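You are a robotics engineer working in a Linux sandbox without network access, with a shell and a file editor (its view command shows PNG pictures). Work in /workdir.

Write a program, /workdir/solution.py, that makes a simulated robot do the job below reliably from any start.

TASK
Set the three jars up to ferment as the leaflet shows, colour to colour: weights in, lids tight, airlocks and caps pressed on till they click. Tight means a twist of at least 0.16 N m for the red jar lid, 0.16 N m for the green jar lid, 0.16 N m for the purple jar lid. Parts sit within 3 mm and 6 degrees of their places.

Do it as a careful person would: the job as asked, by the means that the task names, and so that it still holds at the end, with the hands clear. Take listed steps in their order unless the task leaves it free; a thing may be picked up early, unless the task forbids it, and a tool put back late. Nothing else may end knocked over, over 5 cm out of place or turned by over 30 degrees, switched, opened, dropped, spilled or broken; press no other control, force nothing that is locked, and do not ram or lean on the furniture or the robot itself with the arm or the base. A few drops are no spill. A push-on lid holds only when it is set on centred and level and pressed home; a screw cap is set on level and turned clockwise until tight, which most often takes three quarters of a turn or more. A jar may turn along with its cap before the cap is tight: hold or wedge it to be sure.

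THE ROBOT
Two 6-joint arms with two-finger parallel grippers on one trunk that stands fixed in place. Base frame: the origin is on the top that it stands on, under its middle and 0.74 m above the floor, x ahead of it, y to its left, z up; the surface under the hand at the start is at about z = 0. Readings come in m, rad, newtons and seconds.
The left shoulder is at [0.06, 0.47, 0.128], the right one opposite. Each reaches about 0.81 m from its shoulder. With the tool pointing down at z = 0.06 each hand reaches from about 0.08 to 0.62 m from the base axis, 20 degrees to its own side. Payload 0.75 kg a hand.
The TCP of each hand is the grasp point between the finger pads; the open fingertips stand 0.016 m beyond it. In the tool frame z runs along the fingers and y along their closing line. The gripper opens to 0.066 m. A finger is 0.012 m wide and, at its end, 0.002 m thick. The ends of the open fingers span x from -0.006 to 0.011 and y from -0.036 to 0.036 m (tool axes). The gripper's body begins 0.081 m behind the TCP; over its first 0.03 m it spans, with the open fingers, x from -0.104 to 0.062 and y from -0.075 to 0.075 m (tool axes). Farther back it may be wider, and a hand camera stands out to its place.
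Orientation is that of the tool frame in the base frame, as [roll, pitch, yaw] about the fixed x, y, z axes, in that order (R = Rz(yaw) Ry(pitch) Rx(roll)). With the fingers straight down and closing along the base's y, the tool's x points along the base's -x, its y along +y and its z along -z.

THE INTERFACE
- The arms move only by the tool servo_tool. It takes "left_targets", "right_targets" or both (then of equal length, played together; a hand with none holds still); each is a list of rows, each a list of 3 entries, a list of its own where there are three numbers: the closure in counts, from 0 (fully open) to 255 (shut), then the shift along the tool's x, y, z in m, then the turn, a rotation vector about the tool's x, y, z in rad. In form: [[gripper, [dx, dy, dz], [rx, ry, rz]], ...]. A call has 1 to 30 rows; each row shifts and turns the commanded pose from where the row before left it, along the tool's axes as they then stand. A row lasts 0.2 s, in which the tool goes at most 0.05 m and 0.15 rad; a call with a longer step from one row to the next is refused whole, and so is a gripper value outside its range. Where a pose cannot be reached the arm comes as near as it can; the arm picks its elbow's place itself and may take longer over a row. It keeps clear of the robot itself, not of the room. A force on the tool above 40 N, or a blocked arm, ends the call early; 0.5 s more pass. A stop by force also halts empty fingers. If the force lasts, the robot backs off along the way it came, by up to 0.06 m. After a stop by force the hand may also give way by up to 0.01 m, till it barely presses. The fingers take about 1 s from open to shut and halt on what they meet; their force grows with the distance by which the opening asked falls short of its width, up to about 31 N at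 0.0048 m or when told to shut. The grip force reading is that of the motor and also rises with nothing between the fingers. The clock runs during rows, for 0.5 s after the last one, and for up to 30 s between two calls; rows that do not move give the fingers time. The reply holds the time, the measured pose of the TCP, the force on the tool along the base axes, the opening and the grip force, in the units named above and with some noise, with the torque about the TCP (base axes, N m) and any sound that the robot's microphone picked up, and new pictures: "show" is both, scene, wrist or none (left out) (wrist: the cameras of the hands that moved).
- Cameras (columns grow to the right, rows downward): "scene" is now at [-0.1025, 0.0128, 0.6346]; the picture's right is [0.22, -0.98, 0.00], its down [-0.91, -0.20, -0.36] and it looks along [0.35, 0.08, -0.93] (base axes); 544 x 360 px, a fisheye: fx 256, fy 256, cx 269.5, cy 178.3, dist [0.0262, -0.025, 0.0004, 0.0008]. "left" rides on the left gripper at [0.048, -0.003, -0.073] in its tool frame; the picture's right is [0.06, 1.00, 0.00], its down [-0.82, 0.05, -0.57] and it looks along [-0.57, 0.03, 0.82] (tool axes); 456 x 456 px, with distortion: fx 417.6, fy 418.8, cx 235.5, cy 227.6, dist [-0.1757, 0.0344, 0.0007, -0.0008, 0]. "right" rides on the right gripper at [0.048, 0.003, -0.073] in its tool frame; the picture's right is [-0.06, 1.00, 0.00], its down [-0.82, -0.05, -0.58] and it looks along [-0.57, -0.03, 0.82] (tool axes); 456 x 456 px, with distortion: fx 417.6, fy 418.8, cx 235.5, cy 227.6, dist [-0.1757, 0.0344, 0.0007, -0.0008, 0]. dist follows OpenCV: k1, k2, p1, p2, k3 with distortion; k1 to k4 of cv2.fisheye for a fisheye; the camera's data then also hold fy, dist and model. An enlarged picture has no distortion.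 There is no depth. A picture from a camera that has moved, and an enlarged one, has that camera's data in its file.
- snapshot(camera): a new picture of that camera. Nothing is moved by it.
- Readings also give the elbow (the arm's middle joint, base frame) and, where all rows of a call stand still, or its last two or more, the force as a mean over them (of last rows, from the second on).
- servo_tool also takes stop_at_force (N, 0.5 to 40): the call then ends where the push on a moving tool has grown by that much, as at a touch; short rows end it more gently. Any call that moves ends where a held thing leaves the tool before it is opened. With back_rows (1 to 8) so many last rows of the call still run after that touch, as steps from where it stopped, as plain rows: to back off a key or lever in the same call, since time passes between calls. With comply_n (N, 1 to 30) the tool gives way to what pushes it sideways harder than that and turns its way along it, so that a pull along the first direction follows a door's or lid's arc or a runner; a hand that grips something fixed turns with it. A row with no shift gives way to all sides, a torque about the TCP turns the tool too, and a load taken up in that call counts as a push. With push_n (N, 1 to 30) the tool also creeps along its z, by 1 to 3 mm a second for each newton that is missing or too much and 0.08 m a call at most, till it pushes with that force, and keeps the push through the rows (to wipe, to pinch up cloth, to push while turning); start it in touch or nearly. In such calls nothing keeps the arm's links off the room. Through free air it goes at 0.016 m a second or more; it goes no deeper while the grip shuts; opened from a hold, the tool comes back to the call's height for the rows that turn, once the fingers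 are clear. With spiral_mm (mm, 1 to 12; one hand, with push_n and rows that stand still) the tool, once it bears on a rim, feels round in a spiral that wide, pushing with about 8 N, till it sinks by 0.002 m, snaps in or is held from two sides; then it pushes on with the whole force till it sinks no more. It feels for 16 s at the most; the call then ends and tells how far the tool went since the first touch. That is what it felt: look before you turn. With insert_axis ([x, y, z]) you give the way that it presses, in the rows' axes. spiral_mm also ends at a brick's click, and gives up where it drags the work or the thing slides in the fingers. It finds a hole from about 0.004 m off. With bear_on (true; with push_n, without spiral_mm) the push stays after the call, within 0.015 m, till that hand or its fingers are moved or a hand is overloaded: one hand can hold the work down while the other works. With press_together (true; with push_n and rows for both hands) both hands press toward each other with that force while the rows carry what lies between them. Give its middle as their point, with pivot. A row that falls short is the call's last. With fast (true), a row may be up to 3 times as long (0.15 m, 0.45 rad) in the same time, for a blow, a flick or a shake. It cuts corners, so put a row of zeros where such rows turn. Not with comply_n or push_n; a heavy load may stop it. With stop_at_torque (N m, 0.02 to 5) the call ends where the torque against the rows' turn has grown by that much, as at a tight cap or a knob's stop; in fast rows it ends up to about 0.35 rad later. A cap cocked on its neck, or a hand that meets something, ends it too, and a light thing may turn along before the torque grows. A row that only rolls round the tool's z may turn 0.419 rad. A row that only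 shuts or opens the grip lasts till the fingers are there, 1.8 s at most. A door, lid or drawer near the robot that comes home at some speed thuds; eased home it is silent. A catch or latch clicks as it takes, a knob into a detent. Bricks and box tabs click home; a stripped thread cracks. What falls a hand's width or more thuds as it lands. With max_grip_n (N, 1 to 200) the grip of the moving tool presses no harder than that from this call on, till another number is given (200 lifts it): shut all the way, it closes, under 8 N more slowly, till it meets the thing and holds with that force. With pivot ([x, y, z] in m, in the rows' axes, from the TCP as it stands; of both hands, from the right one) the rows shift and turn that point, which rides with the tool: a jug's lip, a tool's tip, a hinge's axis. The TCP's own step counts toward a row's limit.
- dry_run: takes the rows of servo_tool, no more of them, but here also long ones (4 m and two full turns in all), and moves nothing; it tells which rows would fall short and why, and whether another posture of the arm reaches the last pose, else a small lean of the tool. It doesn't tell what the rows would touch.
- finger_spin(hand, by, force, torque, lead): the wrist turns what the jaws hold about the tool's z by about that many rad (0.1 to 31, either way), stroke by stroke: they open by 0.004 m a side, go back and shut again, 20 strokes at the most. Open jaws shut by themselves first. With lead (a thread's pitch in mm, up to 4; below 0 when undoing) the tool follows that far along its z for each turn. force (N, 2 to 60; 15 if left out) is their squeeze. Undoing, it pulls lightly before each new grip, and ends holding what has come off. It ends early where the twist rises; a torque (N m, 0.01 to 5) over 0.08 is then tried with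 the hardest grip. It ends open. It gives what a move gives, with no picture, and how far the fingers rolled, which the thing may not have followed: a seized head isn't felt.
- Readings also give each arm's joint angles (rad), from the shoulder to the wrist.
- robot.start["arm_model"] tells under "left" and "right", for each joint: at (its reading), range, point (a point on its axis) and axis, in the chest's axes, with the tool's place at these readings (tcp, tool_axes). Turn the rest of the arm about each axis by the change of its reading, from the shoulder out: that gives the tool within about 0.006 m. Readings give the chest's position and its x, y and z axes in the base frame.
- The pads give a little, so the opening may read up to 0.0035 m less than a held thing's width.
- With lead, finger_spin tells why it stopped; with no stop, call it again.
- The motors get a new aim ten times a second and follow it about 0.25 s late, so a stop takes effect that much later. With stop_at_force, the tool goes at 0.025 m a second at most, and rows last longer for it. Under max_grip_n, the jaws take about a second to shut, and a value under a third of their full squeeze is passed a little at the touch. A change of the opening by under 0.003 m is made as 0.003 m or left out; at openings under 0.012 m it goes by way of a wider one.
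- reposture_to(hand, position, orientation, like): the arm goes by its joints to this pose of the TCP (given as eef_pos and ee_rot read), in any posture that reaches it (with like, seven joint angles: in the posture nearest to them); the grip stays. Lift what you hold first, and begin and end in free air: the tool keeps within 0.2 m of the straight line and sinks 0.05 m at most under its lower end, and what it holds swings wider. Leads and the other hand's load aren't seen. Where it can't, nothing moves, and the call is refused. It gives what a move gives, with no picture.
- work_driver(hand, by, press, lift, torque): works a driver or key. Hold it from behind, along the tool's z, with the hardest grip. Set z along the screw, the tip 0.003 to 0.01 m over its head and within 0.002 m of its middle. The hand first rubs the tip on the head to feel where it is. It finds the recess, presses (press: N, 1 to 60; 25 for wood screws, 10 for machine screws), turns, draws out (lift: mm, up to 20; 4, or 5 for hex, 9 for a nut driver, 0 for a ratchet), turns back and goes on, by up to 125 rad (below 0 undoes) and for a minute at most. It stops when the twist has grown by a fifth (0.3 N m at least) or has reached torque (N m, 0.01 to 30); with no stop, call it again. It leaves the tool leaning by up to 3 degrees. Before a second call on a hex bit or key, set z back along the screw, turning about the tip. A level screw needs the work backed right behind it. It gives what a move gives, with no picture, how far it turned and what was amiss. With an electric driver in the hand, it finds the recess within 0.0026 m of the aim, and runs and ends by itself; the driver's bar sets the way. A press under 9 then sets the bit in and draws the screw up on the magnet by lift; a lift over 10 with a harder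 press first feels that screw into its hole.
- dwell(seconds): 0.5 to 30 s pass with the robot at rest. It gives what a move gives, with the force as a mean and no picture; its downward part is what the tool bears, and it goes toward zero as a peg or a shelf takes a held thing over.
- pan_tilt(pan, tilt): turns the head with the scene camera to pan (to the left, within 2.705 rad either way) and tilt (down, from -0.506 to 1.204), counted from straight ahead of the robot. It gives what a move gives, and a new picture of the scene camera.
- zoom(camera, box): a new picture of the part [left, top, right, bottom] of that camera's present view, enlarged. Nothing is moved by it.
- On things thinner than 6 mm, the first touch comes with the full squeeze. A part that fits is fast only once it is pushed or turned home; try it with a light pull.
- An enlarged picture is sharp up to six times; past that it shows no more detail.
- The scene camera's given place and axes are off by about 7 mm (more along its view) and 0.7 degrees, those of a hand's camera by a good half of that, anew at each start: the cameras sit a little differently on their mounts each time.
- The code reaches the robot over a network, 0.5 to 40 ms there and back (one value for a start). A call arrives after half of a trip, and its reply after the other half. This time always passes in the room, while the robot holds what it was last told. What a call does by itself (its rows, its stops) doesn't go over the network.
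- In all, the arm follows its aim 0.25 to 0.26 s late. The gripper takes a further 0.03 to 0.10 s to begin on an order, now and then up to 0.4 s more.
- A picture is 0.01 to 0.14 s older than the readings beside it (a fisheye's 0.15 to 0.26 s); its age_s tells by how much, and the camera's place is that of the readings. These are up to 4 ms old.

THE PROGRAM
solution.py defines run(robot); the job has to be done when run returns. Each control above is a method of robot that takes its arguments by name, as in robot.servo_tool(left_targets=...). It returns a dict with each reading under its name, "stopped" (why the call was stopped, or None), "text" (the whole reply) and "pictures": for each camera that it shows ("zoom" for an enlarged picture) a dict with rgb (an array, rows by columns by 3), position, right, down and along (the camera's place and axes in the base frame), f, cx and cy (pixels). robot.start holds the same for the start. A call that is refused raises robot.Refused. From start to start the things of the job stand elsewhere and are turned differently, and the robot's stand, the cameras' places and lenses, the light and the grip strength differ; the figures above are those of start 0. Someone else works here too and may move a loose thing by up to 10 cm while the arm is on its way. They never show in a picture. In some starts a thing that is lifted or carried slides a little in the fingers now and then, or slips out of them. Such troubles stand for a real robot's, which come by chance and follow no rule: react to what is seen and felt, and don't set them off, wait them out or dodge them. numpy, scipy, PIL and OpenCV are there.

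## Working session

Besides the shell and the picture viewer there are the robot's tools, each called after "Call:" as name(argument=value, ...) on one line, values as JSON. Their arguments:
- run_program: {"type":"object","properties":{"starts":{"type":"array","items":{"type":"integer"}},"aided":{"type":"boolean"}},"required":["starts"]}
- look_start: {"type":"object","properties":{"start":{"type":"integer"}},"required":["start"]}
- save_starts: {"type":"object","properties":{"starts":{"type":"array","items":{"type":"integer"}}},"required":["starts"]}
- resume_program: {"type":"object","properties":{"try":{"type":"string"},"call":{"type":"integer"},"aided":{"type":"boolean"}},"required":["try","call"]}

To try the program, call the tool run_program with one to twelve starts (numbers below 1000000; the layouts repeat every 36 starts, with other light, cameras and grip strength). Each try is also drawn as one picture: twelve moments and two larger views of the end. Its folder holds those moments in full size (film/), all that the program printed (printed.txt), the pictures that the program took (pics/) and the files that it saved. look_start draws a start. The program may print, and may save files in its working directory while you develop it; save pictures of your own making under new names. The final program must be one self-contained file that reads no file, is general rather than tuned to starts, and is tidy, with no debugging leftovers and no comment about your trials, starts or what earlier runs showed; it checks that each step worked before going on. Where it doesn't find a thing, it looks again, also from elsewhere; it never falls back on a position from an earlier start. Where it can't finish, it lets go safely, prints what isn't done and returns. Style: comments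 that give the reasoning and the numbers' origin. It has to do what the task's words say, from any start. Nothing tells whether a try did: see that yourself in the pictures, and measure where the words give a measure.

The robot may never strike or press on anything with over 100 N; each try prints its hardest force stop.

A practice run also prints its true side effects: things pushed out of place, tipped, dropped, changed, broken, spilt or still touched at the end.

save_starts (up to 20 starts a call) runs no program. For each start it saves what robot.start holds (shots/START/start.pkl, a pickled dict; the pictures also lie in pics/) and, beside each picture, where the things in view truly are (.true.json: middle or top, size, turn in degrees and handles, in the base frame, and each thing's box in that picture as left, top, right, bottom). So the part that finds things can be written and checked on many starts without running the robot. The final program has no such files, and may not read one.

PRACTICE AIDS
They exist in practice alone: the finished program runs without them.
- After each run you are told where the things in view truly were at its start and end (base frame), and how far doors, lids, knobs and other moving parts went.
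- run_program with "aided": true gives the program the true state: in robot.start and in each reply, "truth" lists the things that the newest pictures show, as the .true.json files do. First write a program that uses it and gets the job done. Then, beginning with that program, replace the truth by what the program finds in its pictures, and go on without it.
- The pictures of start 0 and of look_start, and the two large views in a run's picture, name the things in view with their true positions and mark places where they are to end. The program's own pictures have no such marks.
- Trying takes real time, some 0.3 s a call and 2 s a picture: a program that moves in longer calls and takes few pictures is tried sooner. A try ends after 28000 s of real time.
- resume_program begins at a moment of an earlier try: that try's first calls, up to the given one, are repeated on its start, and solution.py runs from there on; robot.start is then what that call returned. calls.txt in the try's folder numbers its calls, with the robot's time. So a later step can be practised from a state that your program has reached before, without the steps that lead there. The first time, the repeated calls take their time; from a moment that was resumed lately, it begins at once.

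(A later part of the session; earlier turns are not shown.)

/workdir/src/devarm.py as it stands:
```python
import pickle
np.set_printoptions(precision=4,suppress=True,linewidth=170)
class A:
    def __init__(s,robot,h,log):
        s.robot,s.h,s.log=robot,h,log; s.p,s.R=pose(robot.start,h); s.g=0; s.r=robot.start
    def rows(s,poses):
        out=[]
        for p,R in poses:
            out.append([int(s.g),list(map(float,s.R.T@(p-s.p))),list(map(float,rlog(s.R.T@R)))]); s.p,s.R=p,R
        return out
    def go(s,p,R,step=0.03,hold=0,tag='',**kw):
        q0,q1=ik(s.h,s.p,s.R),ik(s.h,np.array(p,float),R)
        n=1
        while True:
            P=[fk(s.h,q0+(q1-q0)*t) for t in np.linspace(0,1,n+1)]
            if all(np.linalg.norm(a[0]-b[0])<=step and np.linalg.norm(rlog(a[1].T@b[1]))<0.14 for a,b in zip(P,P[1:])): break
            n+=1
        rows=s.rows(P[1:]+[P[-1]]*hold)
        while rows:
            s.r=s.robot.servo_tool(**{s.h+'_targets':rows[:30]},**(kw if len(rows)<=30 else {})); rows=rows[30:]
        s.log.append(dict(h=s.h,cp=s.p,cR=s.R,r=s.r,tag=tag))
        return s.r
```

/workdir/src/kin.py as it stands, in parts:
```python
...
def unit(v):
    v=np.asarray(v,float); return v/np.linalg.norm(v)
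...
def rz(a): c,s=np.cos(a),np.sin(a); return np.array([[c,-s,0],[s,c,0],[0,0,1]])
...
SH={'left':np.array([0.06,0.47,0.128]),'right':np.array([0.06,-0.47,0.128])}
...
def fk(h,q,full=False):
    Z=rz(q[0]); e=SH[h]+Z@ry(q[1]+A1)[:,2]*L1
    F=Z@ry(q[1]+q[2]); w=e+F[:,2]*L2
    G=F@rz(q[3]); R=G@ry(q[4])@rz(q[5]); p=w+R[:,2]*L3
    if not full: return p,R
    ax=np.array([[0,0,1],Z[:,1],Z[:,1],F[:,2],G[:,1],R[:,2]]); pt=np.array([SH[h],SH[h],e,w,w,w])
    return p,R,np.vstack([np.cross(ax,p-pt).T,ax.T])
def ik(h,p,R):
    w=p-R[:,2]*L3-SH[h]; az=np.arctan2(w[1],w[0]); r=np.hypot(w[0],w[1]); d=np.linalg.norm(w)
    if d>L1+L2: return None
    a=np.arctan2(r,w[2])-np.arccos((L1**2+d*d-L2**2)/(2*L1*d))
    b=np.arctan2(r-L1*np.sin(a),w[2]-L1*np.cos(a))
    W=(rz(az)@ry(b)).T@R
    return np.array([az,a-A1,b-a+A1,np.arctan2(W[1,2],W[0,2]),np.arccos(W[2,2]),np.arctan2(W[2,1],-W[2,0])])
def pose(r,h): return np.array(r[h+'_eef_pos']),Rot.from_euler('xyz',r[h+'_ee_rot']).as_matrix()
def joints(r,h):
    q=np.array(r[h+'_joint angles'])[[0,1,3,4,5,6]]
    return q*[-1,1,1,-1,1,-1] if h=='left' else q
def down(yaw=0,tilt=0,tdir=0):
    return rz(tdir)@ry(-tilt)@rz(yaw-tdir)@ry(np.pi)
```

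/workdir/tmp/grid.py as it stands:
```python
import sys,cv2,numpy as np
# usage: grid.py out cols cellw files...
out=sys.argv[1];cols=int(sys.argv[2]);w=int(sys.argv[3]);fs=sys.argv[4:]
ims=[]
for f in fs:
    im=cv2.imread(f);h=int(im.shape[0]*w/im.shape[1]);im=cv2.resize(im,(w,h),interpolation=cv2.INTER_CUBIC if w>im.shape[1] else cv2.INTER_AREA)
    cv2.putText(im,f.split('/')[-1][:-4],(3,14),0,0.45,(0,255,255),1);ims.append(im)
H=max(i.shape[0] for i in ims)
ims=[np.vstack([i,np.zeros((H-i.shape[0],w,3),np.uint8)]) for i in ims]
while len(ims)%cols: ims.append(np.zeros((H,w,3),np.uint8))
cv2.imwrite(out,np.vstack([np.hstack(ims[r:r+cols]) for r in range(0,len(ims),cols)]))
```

View /workdir/tmp/g.png

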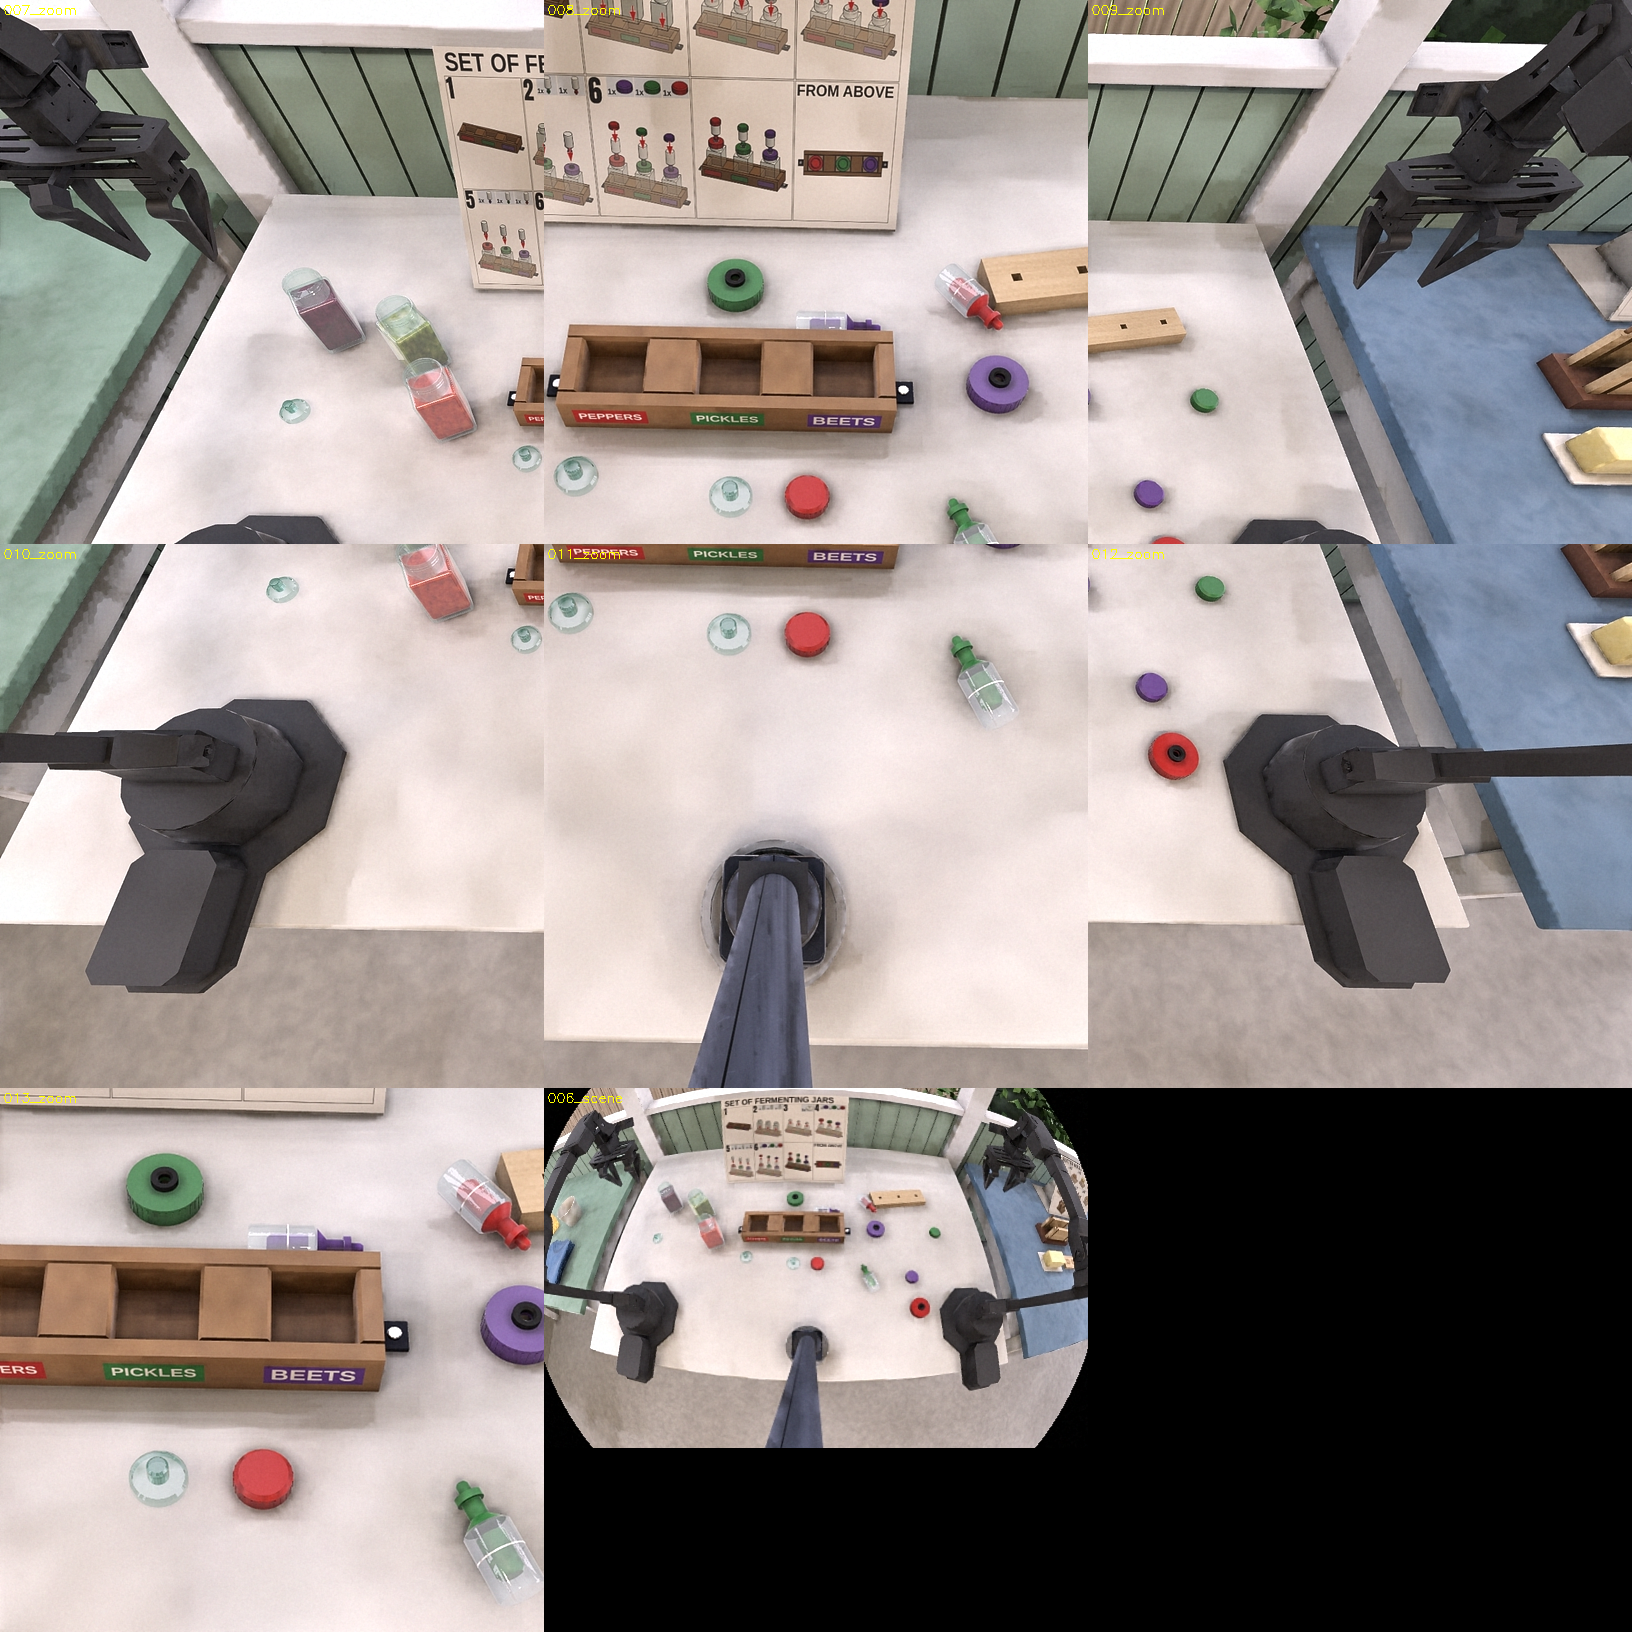

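```bash
cd /workdir; cat > tmp/an1.py <<'E'
exec(open('/workdir/src/kin.py').read())
import pickle
np.set_printoptions(precision=1,suppress=True,linewidth=200,floatmode='fixed',formatter={'float':lambda x:'%6.1f'%x})
log=pickle.load(open('runs/009_start0/log.pkl','rb'))
for h in ['right']:
    E=[e for e in log if e.get('h')==h and e['tag']=='fr']
    qc=np.array([ik(h,e['cp'],e['cR']) for e in E]); qm=np.array([joints(e['r'],h) for e in E])
    err=(qc-qm)*1000
    for i in range(28,60):
        Z=rz(qm[i,0]).T
        print('dcmd',Z@(E[i]['cp']-E[i-1]['cp'])*1000,'err',Z@(pose(E[i]['r'],h)[0]-E[i]['cp'])*1000,'dq',(qm[i]-qm[i-1])[[0,1,2,4]]*1000,'e',err[i][[0,1,2,4]],'F',Z@E[i]['r'][h+'_contact_force'])
E
python3 tmp/an1.py; cat runs/009_start0/calls.txt | sed -n '40,50p'
```

```text
dcmd [   0.2    6.7   -1.7] err [   0.6   -2.8  -10.3] dq [   8.0   -3.0   13.0    0.0] e [   5.6  -23.1    0.6   -4.0] F [  21.1   -0.0    4.8]
dcmd [  -1.7   -1.6    1.5] err [   2.1   -0.8  -10.4] dq [   2.0   -4.0    0.0    0.0] e [   0.1  -25.6    5.5   -2.3] F [  19.3   -1.2    3.1]
dcmd [  55.7  -22.5   -1.2] err [  -2.1    1.6    3.0] dq [ -45.0  189.0 -342.0  121.0] e [  -4.3   17.7  -19.7   11.6] F [ -22.3    0.7   -8.4]
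dcmd [   0.7   -1.4   -0.9] err [  -2.0    2.2    4.1] dq [  -2.0    3.0   -7.0    3.0] e [  -5.1   17.6  -14.6    7.6] F [ -22.3    0.7   -8.3]
dcmd [  -0.5    1.0    0.7] err [  -1.8    1.1    3.6] dq [   0.0    0.0    0.0    2.0] e [  -3.1   15.5  -13.5    6.6] F [ -16.1    0.8   -6.2]
dcmd [ -30.5   13.4   12.2] err [   2.7   -1.4  -12.8] dq [  21.0  -87.0  158.0  -33.0] e [   2.6  -31.7    7.7   -5.4] F [  24.5   -0.2    6.0]
dcmd [   4.0   -4.8   -4.8] err [  -0.4    1.0   -7.6] dq [  -5.0   -2.0    0.0   -5.0] e [  -2.5  -14.2   -0.8   -7.4] F [   7.4    1.3    0.0]
dcmd [  -1.7   -0.4    1.2] err [   1.2    1.3   -9.8] dq [   0.0    0.0    4.0   -4.0] e [  -3.3  -21.0    2.0   -3.4] F [  17.7    0.8    4.3]
dcmd [   1.8   -5.2  -38.4] err [   1.0    1.8   -4.8] dq [  -9.0    0.0  112.0 -120.0] e [  -5.1  -15.0    8.3   -7.7] F [  13.6    0.4    4.6]
dcmd [   2.4   -5.3    2.5] err [  -1.6    2.1   -6.1] dq [ -10.0    0.0   -4.0    7.0] e [  -6.1   -6.1  -10.3   -1.0] F [  -8.7    0.5   -5.5]
dcmd [  -0.2    0.6   -0.5] err [  -1.1    1.1   -5.0] dq [   0.0    0.0   -2.0    0.0] e [  -4.8   -7.0   -5.1   -3.3] F [  -9.7    0.7   -6.4]
dcmd [ -17.3   -3.6   29.4] err [   3.0    2.4  -12.9] dq [  -6.0  -47.0    0.0   54.0] e [  -6.4  -29.3    5.8    1.1] F [  16.9    0.1    1.0]
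dcmd [  -0.6   -2.9    1.9] err [   2.4    1.0  -13.8] dq [  -8.0   -2.0    0.0    7.0] e [  -4.7  -29.4    2.7   -0.6] F [  12.8    0.6   -1.8]
dcmd [   0.8    2.8   -3.1] err [   2.3   -2.0  -10.6] dq [   0.0    0.0    2.0   -5.0] e [   1.3  -26.6    6.5   -4.3] F [  15.7   -1.1    1.5]
dcmd [  16.6   35.9   15.9] err [  -1.7   -0.2    3.5] dq [  80.0   30.0 -145.0   87.0] e [  -1.0    9.6   -5.7   -0.3] F [ -19.9   -0.8   -7.3]
dcmd [  -8.3   -2.7   -1.1] err [   1.3    0.9  -11.4] dq [  -4.0   -2.0   54.0  -21.0] e [  -2.6  -24.1    0.8   -4.1] F [  23.6    0.2    6.0]
dcmd [   2.7    1.4    1.1] err [  -0.8   -0.5   -9.3] dq [   0.0    0.0  -10.0    5.0] e [   0.5  -12.5  -11.3    1.3] F [  -5.1   -0.1   -7.1]
dcmd [  31.1   22.6  -33.4] err [  -3.8   -1.6    3.9] dq [  46.0   96.0  -91.0  -28.0] e [   2.2   16.1  -12.0   -3.5] F [ -20.4   -0.6   -4.7]
dcmd [   3.6   -8.1   -2.2] err [  -1.9   -0.2    4.5] dq [ -12.0   18.0  -24.0    0.0] e [  -1.9   14.0   -7.4   -0.0] F [ -21.3    0.7   -6.4]
dcmd [   1.5    0.3    1.8] err [  -2.3   -0.7    3.5] dq [   0.0    7.0  -13.0    9.0] e [  -1.3   14.8  -13.7    2.5] F [ -21.7   -0.2   -6.9]
dcmd [  -4.3    5.1   24.6] err [  -1.3   -1.4   -2.3] dq [   8.0    0.0  -62.0   68.0] e [   0.7    6.6  -20.0   11.1] F [ -17.8   -0.2   -8.3]
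dcmd [  -7.3    2.0    0.7] err [   1.7   -1.9  -14.9] dq [   4.0   -4.0   45.0  -18.0] e [   0.7  -25.6   -6.6    6.8] F [  26.5    0.0    6.0]
dcmd [  -1.7    0.5    1.5] err [   1.5   -2.0  -14.7] dq [   0.0   -8.0    9.0    0.0] e [   1.7  -25.1   -8.1    6.7] F [  26.3   -0.7    6.6]
dcmd [ -11.9  -50.5   -6.0] err [   1.6    0.9  -11.4] dq [ -96.0  -67.0  118.0  -54.0] e [  -4.5  -24.6    2.9   -1.7] F [  21.9    0.4    4.3]
dcmd [  -6.4    3.8    5.7] err [   3.4   -0.9  -11.5] dq [   3.0  -22.0   20.0    0.0] e [   0.4  -28.4    5.1    1.9] F [  22.4   -1.1    4.9]
dcmd [   1.0   -0.9    2.1] err [   2.0   -0.0  -13.4] dq [   0.0   -2.0    0.0    2.0] e [  -1.5  -21.5   -9.6    9.7] F [  10.3    0.1   -2.6]
dcmd [ -24.4   10.3  -36.6] err [   2.0   -0.2  -10.0] dq [  21.0  -84.0  244.0 -153.0] e [  -0.9  -30.6   12.6  -10.4] F [  20.7   -0.8    2.1]
dcmd [  -4.9    2.8   -5.9] err [   2.1   -0.6   -9.6] dq [   7.0  -16.0   42.0  -28.0] e [  -1.8  -29.5   12.7   -9.5] F [  19.5   -0.4    1.3]
dcmd [  -2.1    0.1    0.7] err [   2.6    0.2   -9.4] dq [   2.0   -7.0    7.0    0.0] e [  -3.6  -30.2   14.9  -11.1] F [  18.9   -1.0    1.5]
dcmd [  40.2  -21.9   17.1] err [  -1.0   -0.5    3.6] dq [ -52.0  107.0 -267.0  129.0] e [  -0.9    8.1   -0.5   -2.9] F [  -9.0    1.2   -1.9]
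dcmd [   2.1   -2.4    9.6] err [  -0.7   -0.6    4.0] dq [  -6.0    7.0  -44.0   31.0] e [   0.1   11.3   -4.9    4.3] F [ -19.5    0.9   -7.0]
dcmd [  -0.5    2.0    0.8] err [  -0.2   -2.4    3.3] dq [   0.0    2.0   -2.0    2.0] e [   4.2    7.3   -2.5    3.7] F [ -12.6   -0.4   -4.4]
40 38.1 s servo_tool
41 39.2 s servo_tool
42 40.0 s servo_tool
43 40.7 s servo_tool
44 42.0 s servo_tool
45 43.1 s servo_tool
46 44.2 s servo_tool
47 45.5 s servo_tool
48 46.6 s servo_tool
49 47.8 s servo_tool
50 49.1 s servo_tool
```

```bash
cd /workdir; cat > tmp/exp.py <<'E'
TILES=([95,70,215,190],[195,70,305,180],[285,70,395,180],[355,80,465,190],[105,165,225,270],[205,160,325,270],[315,160,435,270])
def run(robot):
    log=[dict(r=robot.start,tag='start')]
    L,Rr=A(robot,'left',log),A(robot,'right',log)
    rng=np.random.default_rng(1)
    L.go(L.p+[0,0,0.06],L.R); Rr.go(Rr.p+[0,0,0.06],Rr.R)
    L.go([0.33,0.47,0.28],down()); Rr.go([0.33,-0.47,0.28],down())
    r=robot.pan_tilt(pan=0,tilt=1.1); log.append(dict(r=r,tag='scene'))
    for b in TILES:
        log.append(dict(r=robot.zoom(camera='scene',box=b),tag='zoom'))
    for a,park in ((L,[0.33,0.47,0.28]),(Rr,[0.33,-0.47,0.28])):
        for g in (255,170,85,0):
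            a.g=g; a.go(a.p,a.R,hold=2,show='wrist',tag='finger')
        V=[]
        while len(V)<24:
            T=np.array([0.35,0.03,0.03])+rng.normal(size=3)*[0.015,0.04,0]
            az=np.arctan2(*(T-SH[a.h])[[1,0]])
            tilt=rng.choice([0,0,0.4,0.8,1.2]); 
            R=down(az+rng.uniform(-2.6,2.6)*(1 if tilt<0.5 else 0.15),tilt,az+rng.normal()*0.3)
            ray=R@unit([-0.33,0,1]); z=rng.uniform(0.19,0.27)
            c0=R@[0.048,0,-0.073]
            if tilt>0.5: ray=R@unit([0.0,0,1]) 
            if tilt>0.5:
                R=R@rz(np.pi) if False else R
            if ray[2]>-0.4: continue
            cam=T+ray*(z+c0[2]-T[2])/ray[2]; p=cam-c0
            q=ik(a.h,p,R)
            if q is None or p[0]>0.43 or p[0]<0.18 or abs(q[5])>2.9 or q[4]>2.1 or q[4]<0.2 or q[2]<0.35 or abs(q[3])>1.5: continue
            if tilt>0.5 and (R@[-1,0,0])[2]>0: 
                continue
            V.append((q[5],p,R))
        V.sort(key=lambda v:v[0])
        a.go(V[0][1]*[1,1,0]+[0,0,0.28] if ik(a.h,V[0][1]*[1,1,0]+[0,0,0.28],V[0][2]) is not None else V[0][1],V[0][2],step=0.045)
        for _,p,R in V: a.go(p,R,step=0.045,hold=2,show='wrist',tag='view')
        a.go(park,down(),step=0.045)
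    pickle.dump(log,open('log.pkl','wb'))
E
python3 - <<'E'
exec(open('/workdir/src/kin.py').read())
np.set_printoptions(precision=2,suppress=True)
for yaw in (0,np.pi):
    R=down(yaw,1.2,0); print(R, ik('left',np.array([0.6,0.47,0.2]),R))
E
```

```text
[[-0.36  0.    0.93]
 [ 0.    1.    0.  ]
 [-0.93  0.   -0.36]] [0.   0.11 1.97 3.14 0.14 3.14]
[[ 0.36 -0.    0.93]
 [-0.   -1.    0.  ]
 [ 0.93 -0.   -0.36]] [0.   0.11 1.97 3.14 0.14 0.  ]
```

```bash
cd /workdir; cat > tmp/exp.py <<'E'
TILES=([95,70,215,190],[195,70,305,180],[285,70,395,180],[355,80,465,190],[105,165,225,270],[205,160,325,270],[315,160,435,270])
def views(h,rng):
    V=[]
    while len(V)<22:
        T=np.array([0.35,0.03,0.03])+rng.normal(size=3)*[0.01,0.03,0]
        az=np.arctan2(*(T-SH[h])[[1,0]])
        if len(V)<16:
            R=down(az+rng.uniform(-2.8,2.8),rng.choice([0,0,0.3]),az+rng.normal()*0.5); ray=R@unit([-0.36,0,1])
        else:
            hd=az*rng.uniform(0.3,0.7); R=down(hd+np.pi,rng.uniform(0.7,1.5),hd); ray=R@unit([-0.9,0,1])
        z=rng.uniform(0.19,0.26); c0=R@[0.048,0,-0.073]
        if ray[2]>-0.4: continue
        cam=T+ray*(z+c0[2]-T[2])/ray[2]; p=cam-c0
        q=ik(h,p,R)
        if q is None or p[0]>0.42 or p[0]<0.2 or abs(q[5])>2.9 or q[4]>2.1 or q[4]<0.3 or q[2]<0.45 or abs(q[3])>2.5: continue
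        if (p-R[:,2]*0.2)[0]<0.13: continue
        V.append((q[5]*np.sign(az)+(0 if len(V)<16 else 10),p,R))
    V.sort(key=lambda v:v[0])
    return V
def run(robot):
    log=[dict(r=robot.start,tag='start')]
    L,Rr=A(robot,'left',log),A(robot,'right',log)
    rng=np.random.default_rng(1)
    L.go(L.p+[0,0,0.06],L.R); Rr.go(Rr.p+[0,0,0.06],Rr.R)
    L.go([0.33,0.47,0.28],down()); Rr.go([0.33,-0.47,0.28],down())
    r=robot.pan_tilt(pan=0,tilt=1.1); log.append(dict(r=r,tag='scene'))
    for b in TILES:
        log.append(dict(r=robot.zoom(camera='scene',box=b),tag='zoom'))
    try:
      for a,park in ((L,[0.33,0.47,0.28]),(Rr,[0.33,-0.47,0.28])):
        for g in (255,170,85,0):
            a.g=g; a.go(a.p,a.R,hold=2,show='wrist',tag='finger')
        for _,p,R in views(a.h,rng): a.go(p,R,step=0.045,hold=2,show='wrist',tag='view')
        a.go([0.28,0.1*np.sign(park[1]),0.27],down(np.pi/2*np.sign(park[1])),step=0.045)
        a.go(park,down(),step=0.045)
    finally:
      pickle.dump(log,open('log.pkl','wb'))
E
cat src/kin.py src/devarm.py tmp/exp.py > solution.py; python3 - <<'E'
exec(open('/workdir/solution.py').read())
np.set_printoptions(precision=2)
rng=np.random.default_rng(1)
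for h in SH:
    V=views(h,rng)
    for (_,p,R),(_,p2,R2) in zip(V[14:],V[15:]):
        q,q2=ik(h,p,R),ik(h,p2,R2)
        P=np.array([fk(h,q+(q2-q)*t)[0] for t in np.linspace(0,1,10)])
        print(h,p2,q2,P[:,2].min().round(3),P[:,0].max().round(3))
E
```

```text
left [0.27 0.03 0.22] [-1.15  0.26  1.27  0.08  1.32 -1.87] 0.213 0.316
left [0.35 0.04 0.21] [-1.08  0.15  1.6   0.4   0.77  2.51] 0.211 0.352
left [0.34 0.06 0.24] [-1.12  0.04  1.68  0.52  0.75  2.39] 0.211 0.352
left [0.3  0.05 0.26] [-1.25 -0.06  1.85  0.93  0.65  1.97] 0.241 0.338
left [0.3  0.08 0.26] [-1.31 -0.05  1.85  1.04  0.89  1.72] 0.255 0.302
left [0.31 0.04 0.2 ] [-1.32  0.12  1.88  1.3   0.78  1.43] 0.199 0.309
left [0.31 0.1  0.22] [-1.23 -0.12  2.2   1.65  0.62  1.2 ] 0.199 0.314
right [0.29 0.03 0.23] [ 1.19  0.54  0.8  -0.13  1.53  2.39] 0.229 0.287
right [0.34 0.02 0.22] [ 1.22  0.26  1.56 -0.85  0.65 -2.04] 0.215 0.345
right [0.31 0.02 0.25] [ 1.31  0.22  1.51 -0.91  0.82 -1.93] 0.215 0.337
right [0.32 0.04 0.24] [ 1.33  0.4   1.23 -0.87  1.09 -1.89] 0.245 0.324
right [0.33 0.02 0.22] [ 1.3   0.34  1.41 -0.89  0.95 -1.85] 0.219 0.328
right [0.31 0.02 0.22] [ 1.36  0.31  1.48 -1.03  0.97 -1.69] 0.219 0.328
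right [0.31 0.   0.2 ] [ 1.32  0.21  1.8  -1.45  0.71 -1.35] 0.199 0.318
```

Call:
run_program(starts=[0,3,5,8])

```text
start 0: the program ran to its end; ended at 142 s after 72 calls; force stops 0; side effects: none; picture: runs/010_start0/film.png
truly, at the start (base frame, m): jar of peppers middle [0.309, 0.291, 0.055], turned 26.0 degrees; glass weight middle [0.252, 0.182, 0.012], turned -99.0 degrees; jar of pickles middle [0.411, 0.35, 0.055], turned -133.0 degrees; glass weight middle [0.234, 0.044, 0.012], turned -102.0 degrees; jar of beets middle [0.457, 0.485, 0.055], turned 123.0 degrees; glass weight middle [0.319, 0.51, 0.012], turned 31.0 degrees; red jar lid middle [0.105, -0.304, 0.011], turned -19.0 degrees; red airlock middle [0.451, -0.184, 0.016], turned -143.0 degrees; red airlock cap middle [0.235, -0.022, 0.007], turned -22.0 degrees; green jar lid middle [0.472, 0.051, 0.011], turned 15.0 degrees; green airlock middle [0.192, -0.163, 0.016], turned 24.0 degrees; green airlock cap middle [0.358, -0.406, 0.007], turned -166.0 degrees; purple jar lid middle [0.357, -0.201, 0.011], turned -168.0 degrees; purple airlock middle [0.414, -0.051, 0.016], turned -90.0 degrees; purple airlock cap middle [0.199, -0.294, 0.007], turned 49.0 degrees; airlock block middle [0.489, -0.296, 0.011], turned -80.0 degrees
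truly, at the end (base frame, m): jar of peppers middle [0.309, 0.291, 0.055], turned 26.0 degrees; glass weight middle [0.252, 0.182, 0.012], turned -99.0 degrees; jar of pickles middle [0.411, 0.35, 0.055], turned -133.0 degrees; glass weight middle [0.234, 0.044, 0.012], turned -102.0 degrees; jar of beets middle [0.457, 0.485, 0.055], turned 123.0 degrees; glass weight middle [0.319, 0.51, 0.012], turned 31.0 degrees; red jar lid middle [0.105, -0.304, 0.011], turned -19.0 degrees; red airlock middle [0.451, -0.184, 0.016], turned -143.0 degrees; red airlock cap middle [0.235, -0.022, 0.007], turned -22.0 degrees; green jar lid middle [0.472, 0.051, 0.011], turned 15.0 degrees; green airlock middle [0.192, -0.163, 0.016], turned 24.0 degrees; green airlock cap middle [0.358, -0.406, 0.007], turned -166.0 degrees; purple jar lid middle [0.357, -0.201, 0.011], turned -168.0 degrees; purple airlock middle [0.414, -0.051, 0.016], turned -90.0 degrees; purple airlock cap middle [0.199, -0.294, 0.007], turned 49.0 degrees; airlock block middle [0.489, -0.296, 0.011], turned -80.0 degrees

start 3: the program crashed; ended at 1 s after 1 calls; force stops 0; side effects: none; picture: runs/010_start3/film.png
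truly, at the start (base frame, m): jar of peppers middle [0.43, 0.425, 0.055], turned -73.0 degrees; glass weight middle [0.163, 0.084, 0.012], turned 109.0 degrees; jar of pickles middle [0.463, 0.147, 0.055], turned 134.0 degrees; glass weight middle [0.22, 0.461, 0.012], turned 20.0 degrees; jar of beets middle [0.309, 0.552, 0.055], turned -52.0 degrees; glass weight middle [0.204, 0.181, 0.012], turned -98.0 degrees; red jar lid middle [0.181, -0.041, 0.011], turned -75.0 degrees; red airlock middle [0.148, -0.332, 0.016], turned -111.0 degrees; red airlock cap middle [0.307, -0.156, 0.007], turned -25.0 degrees; green jar lid middle [0.458, 0.035, 0.011], turned -39.0 degrees; green airlock middle [0.504, -0.232, 0.016], turned 10.0 degrees; green airlock cap middle [0.09, -0.349, 0.007], turned 79.0 degrees; purple jar lid middle [0.359, -0.377, 0.011], turned 178.0 degrees; purple airlock middle [0.285, 0.045, 0.016], turned 88.0 degrees; purple airlock cap middle [0.32, -0.3, 0.007], turned -139.0 degrees; airlock block middle [0.431, -0.231, 0.011], turned -86.0 degrees
truly, at the end (base frame, m): jar of peppers middle [0.43, 0.425, 0.055], turned -73.0 degrees; glass weight middle [0.163, 0.084, 0.012], turned 109.0 degrees; jar of pickles middle [0.463, 0.147, 0.055], turned 134.0 degrees; glass weight middle [0.22, 0.461, 0.012], turned 20.0 degrees; jar of beets middle [0.309, 0.552, 0.055], turned -52.0 degrees; glass weight middle [0.204, 0.181, 0.012], turned -98.0 degrees; red jar lid middle [0.181, -0.041, 0.011], turned -75.0 degrees; red airlock middle [0.148, -0.332, 0.016], turned -111.0 degrees; red airlock cap middle [0.307, -0.156, 0.007], turned -25.0 degrees; green jar lid middle [0.458, 0.035, 0.011], turned -39.0 degrees; green airlock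 middle [0.504, -0.232, 0.016], turned 10.0 degrees; green airlock cap middle [0.09, -0.349, 0.007], turned 79.0 degrees; purple jar lid middle [0.359, -0.377, 0.011], turned 178.0 degrees; purple airlock middle [0.285, 0.045, 0.016], turned 88.0 degrees; purple airlock cap middle [0.32, -0.3, 0.007], turned -139.0 degrees; airlock block middle [0.431, -0.231, 0.011], turned -86.0 degrees
Traceback (most recent call last):
  File "solution.py", line 78, in run
    L.go(L.p+[0,0,0.06],L.R); Rr.go(Rr.p+[0,0,0.06],Rr.R)
                              ~~~~~^^^^^^^^^^^^^^^^^^^^^^
  File "solution.py", line 47, in go
    P=[fk(s.h,q0+(q1-q0)*t) for t in np.linspace(0,1,n+1)]
                  ~~^~~
TypeError: unsupported operand type(s) for -: 'NoneType' and 'float'

start 5: the program ran to its end; ended at 142 s after 72 calls; force stops 0; side effects: none; picture: runs/010_start5/film.png
truly, at the start (base frame, m): jar of peppers middle [0.281, 0.361, 0.055], turned 8.0 degrees; glass weight middle [0.166, 0.122, 0.012], turned -128.0 degrees; jar of pickles middle [0.399, 0.228, 0.055], turned 39.0 degrees; glass weight middle [0.529, 0.312, 0.012], turned 82.0 degrees; jar of beets middle [0.371, 0.33, 0.055], turned -170.0 degrees; glass weight middle [0.245, 0.147, 0.012], turned 78.0 degrees; red jar lid middle [0.568, -0.296, 0.011], turned 58.0 degrees; red airlock middle [0.467, 0.002, 0.016], turned 40.0 degrees; red airlock cap middle [0.237, -0.025, 0.007], turned 85.0 degrees; green jar lid middle [0.17, -0.142, 0.011], turned -74.0 degrees; green airlock middle [0.388, -0.489, 0.016], turned 173.0 degrees; green airlock cap middle [0.272, -0.519, 0.007], turned -124.0 degrees; purple jar lid middle [0.162, -0.257, 0.011], turned 109.0 degrees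; purple airlock middle [0.512, -0.429, 0.016], turned 18.0 degrees; purple airlock cap middle [0.466, -0.098, 0.007], turned 150.0 degrees; airlock block middle [0.42, -0.325, 0.011], turned -90.0 degrees
truly, at the end (base frame, m): jar of peppers middle [0.281, 0.361, 0.055], turned 8.0 degrees; glass weight middle [0.166, 0.122, 0.012], turned -128.0 degrees; jar of pickles middle [0.399, 0.228, 0.055], turned 39.0 degrees; glass weight middle [0.529, 0.312, 0.012], turned 82.0 degrees; jar of beets middle [0.371, 0.33, 0.055], turned -170.0 degrees; glass weight middle [0.245, 0.147, 0.012], turned 78.0 degrees; red jar lid middle [0.568, -0.296, 0.011], turned 58.0 degrees; red airlock middle [0.467, 0.002, 0.016], turned 40.0 degrees; red airlock cap middle [0.237, -0.025, 0.007], turned 85.0 degrees; green jar lid middle [0.17, -0.142, 0.011], turned -74.0 degrees; green airlock middle [0.388, -0.489, 0.016], turned 173.0 degrees; green airlock cap middle [0.272, -0.519, 0.007], turned -124.0 degrees; purple jar lid middle [0.162, -0.257, 0.011], turned 109.0 degrees; purple airlock middle [0.512, -0.429, 0.016], turned 18.0 degrees; purple airlock cap middle [0.466, -0.098, 0.007], turned 150.0 degrees; airlock block middle [0.42, -0.325, 0.011], turned -90.0 degrees

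start 8: the program crashed; ended at 1 s after 1 calls; force stops 0; side effects: none; picture: runs/010_start8/film.png
truly, at the start (base frame, m): jar of peppers middle [0.116, 0.162, 0.055], turned -61.0 degrees; glass weight middle [0.19, 0.049, 0.012], turned -49.0 degrees; jar of pickles middle [0.373, 0.508, 0.055], turned -63.0 degrees; glass weight middle [0.266, 0.522, 0.012], turned 177.0 degrees; jar of beets middle [0.191, 0.256, 0.055], turned 34.0 degrees; glass weight middle [0.316, 0.324, 0.012], turned 78.0 degrees; red jar lid middle [0.246, -0.142, 0.011], turned -137.0 degrees; red airlock middle [0.123, -0.256, 0.016], turned -34.0 degrees; red airlock cap middle [0.2, 0.126, 0.007], turned 120.0 degrees; green jar lid middle [0.151, -0.36, 0.011], turned -111.0 degrees; green airlock middle [0.399, -0.019, 0.016], turned -64.0 degrees; green airlock cap middle [0.318, -0.384, 0.007], turned 159.0 degrees; purple jar lid middle [0.093, -0.153, 0.011], turned 146.0 degrees; purple airlock middle [0.454, -0.214, 0.016], turned 57.0 degrees; purple airlock cap middle [0.091, 0.043, 0.007], turned -13.0 degrees; airlock block middle [0.37, -0.225, 0.011], turned -90.0 degrees
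truly, at the end (base frame, m): jar of peppers middle [0.116, 0.162, 0.055], turned -61.0 degrees; glass weight middle [0.19, 0.049, 0.012], turned -49.0 degrees; jar of pickles middle [0.373, 0.508, 0.055], turned -63.0 degrees; glass weight middle [0.266, 0.522, 0.012], turned 177.0 degrees; jar of beets middle [0.191, 0.256, 0.055], turned 34.0 degrees; glass weight middle [0.316, 0.324, 0.012], turned 78.0 degrees; red jar lid middle [0.246, -0.142, 0.011], turned -137.0 degrees; red airlock middle [0.123, -0.256, 0.016], turned -34.0 degrees; red airlock cap middle [0.2, 0.126, 0.007], turned 120.0 degrees; green jar lid middle [0.151, -0.36, 0.011], turned -111.0 degrees; green airlock middle [0.399, -0.019, 0.016], turned -64.0 degrees; green airlock cap middle [0.318, -0.384, 0.007], turned 159.0 degrees; purple jar lid middle [0.093, -0.153, 0.011], turned 146.0 degrees; purple airlock middle [0.454, -0.214, 0.016], turned 57.0 degrees; purple airlock cap middle [0.091, 0.043, 0.007], turned -13.0 degrees; airlock block middle [0.37, -0.225, 0.011], turned -90.0 degrees
Traceback (most recent call last):
  File "solution.py", line 78, in run
    L.go(L.p+[0,0,0.06],L.R); Rr.go(Rr.p+[0,0,0.06],Rr.R)
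                              ~~~~~^^^^^^^^^^^^^^^^^^^^^^
  File "solution.py", line 47, in go
    P=[fk(s.h,q0+(q1-q0)*t) for t in np.linspace(0,1,n+1)]
                  ~~^~~
TypeError: unsupported operand type(s) for -: 'NoneType' and 'float'
```

```bash
ls /workdir/runs
```

```text
003_start1
004_start6
005_start28
006_start28
007_start28
008_start6
009_start0
010_start0
010_start3
010_start5
010_start8
```

```bash
cd /workdir; python3 tmp/grid.py tmp/g.png 4 400 $(ls runs/010_start5/pics/*left.png | tail -22 | awk 'NR%2==0') $(ls runs/010_start5/pics/*right.png | tail -1)
```

```text
(no output)
```

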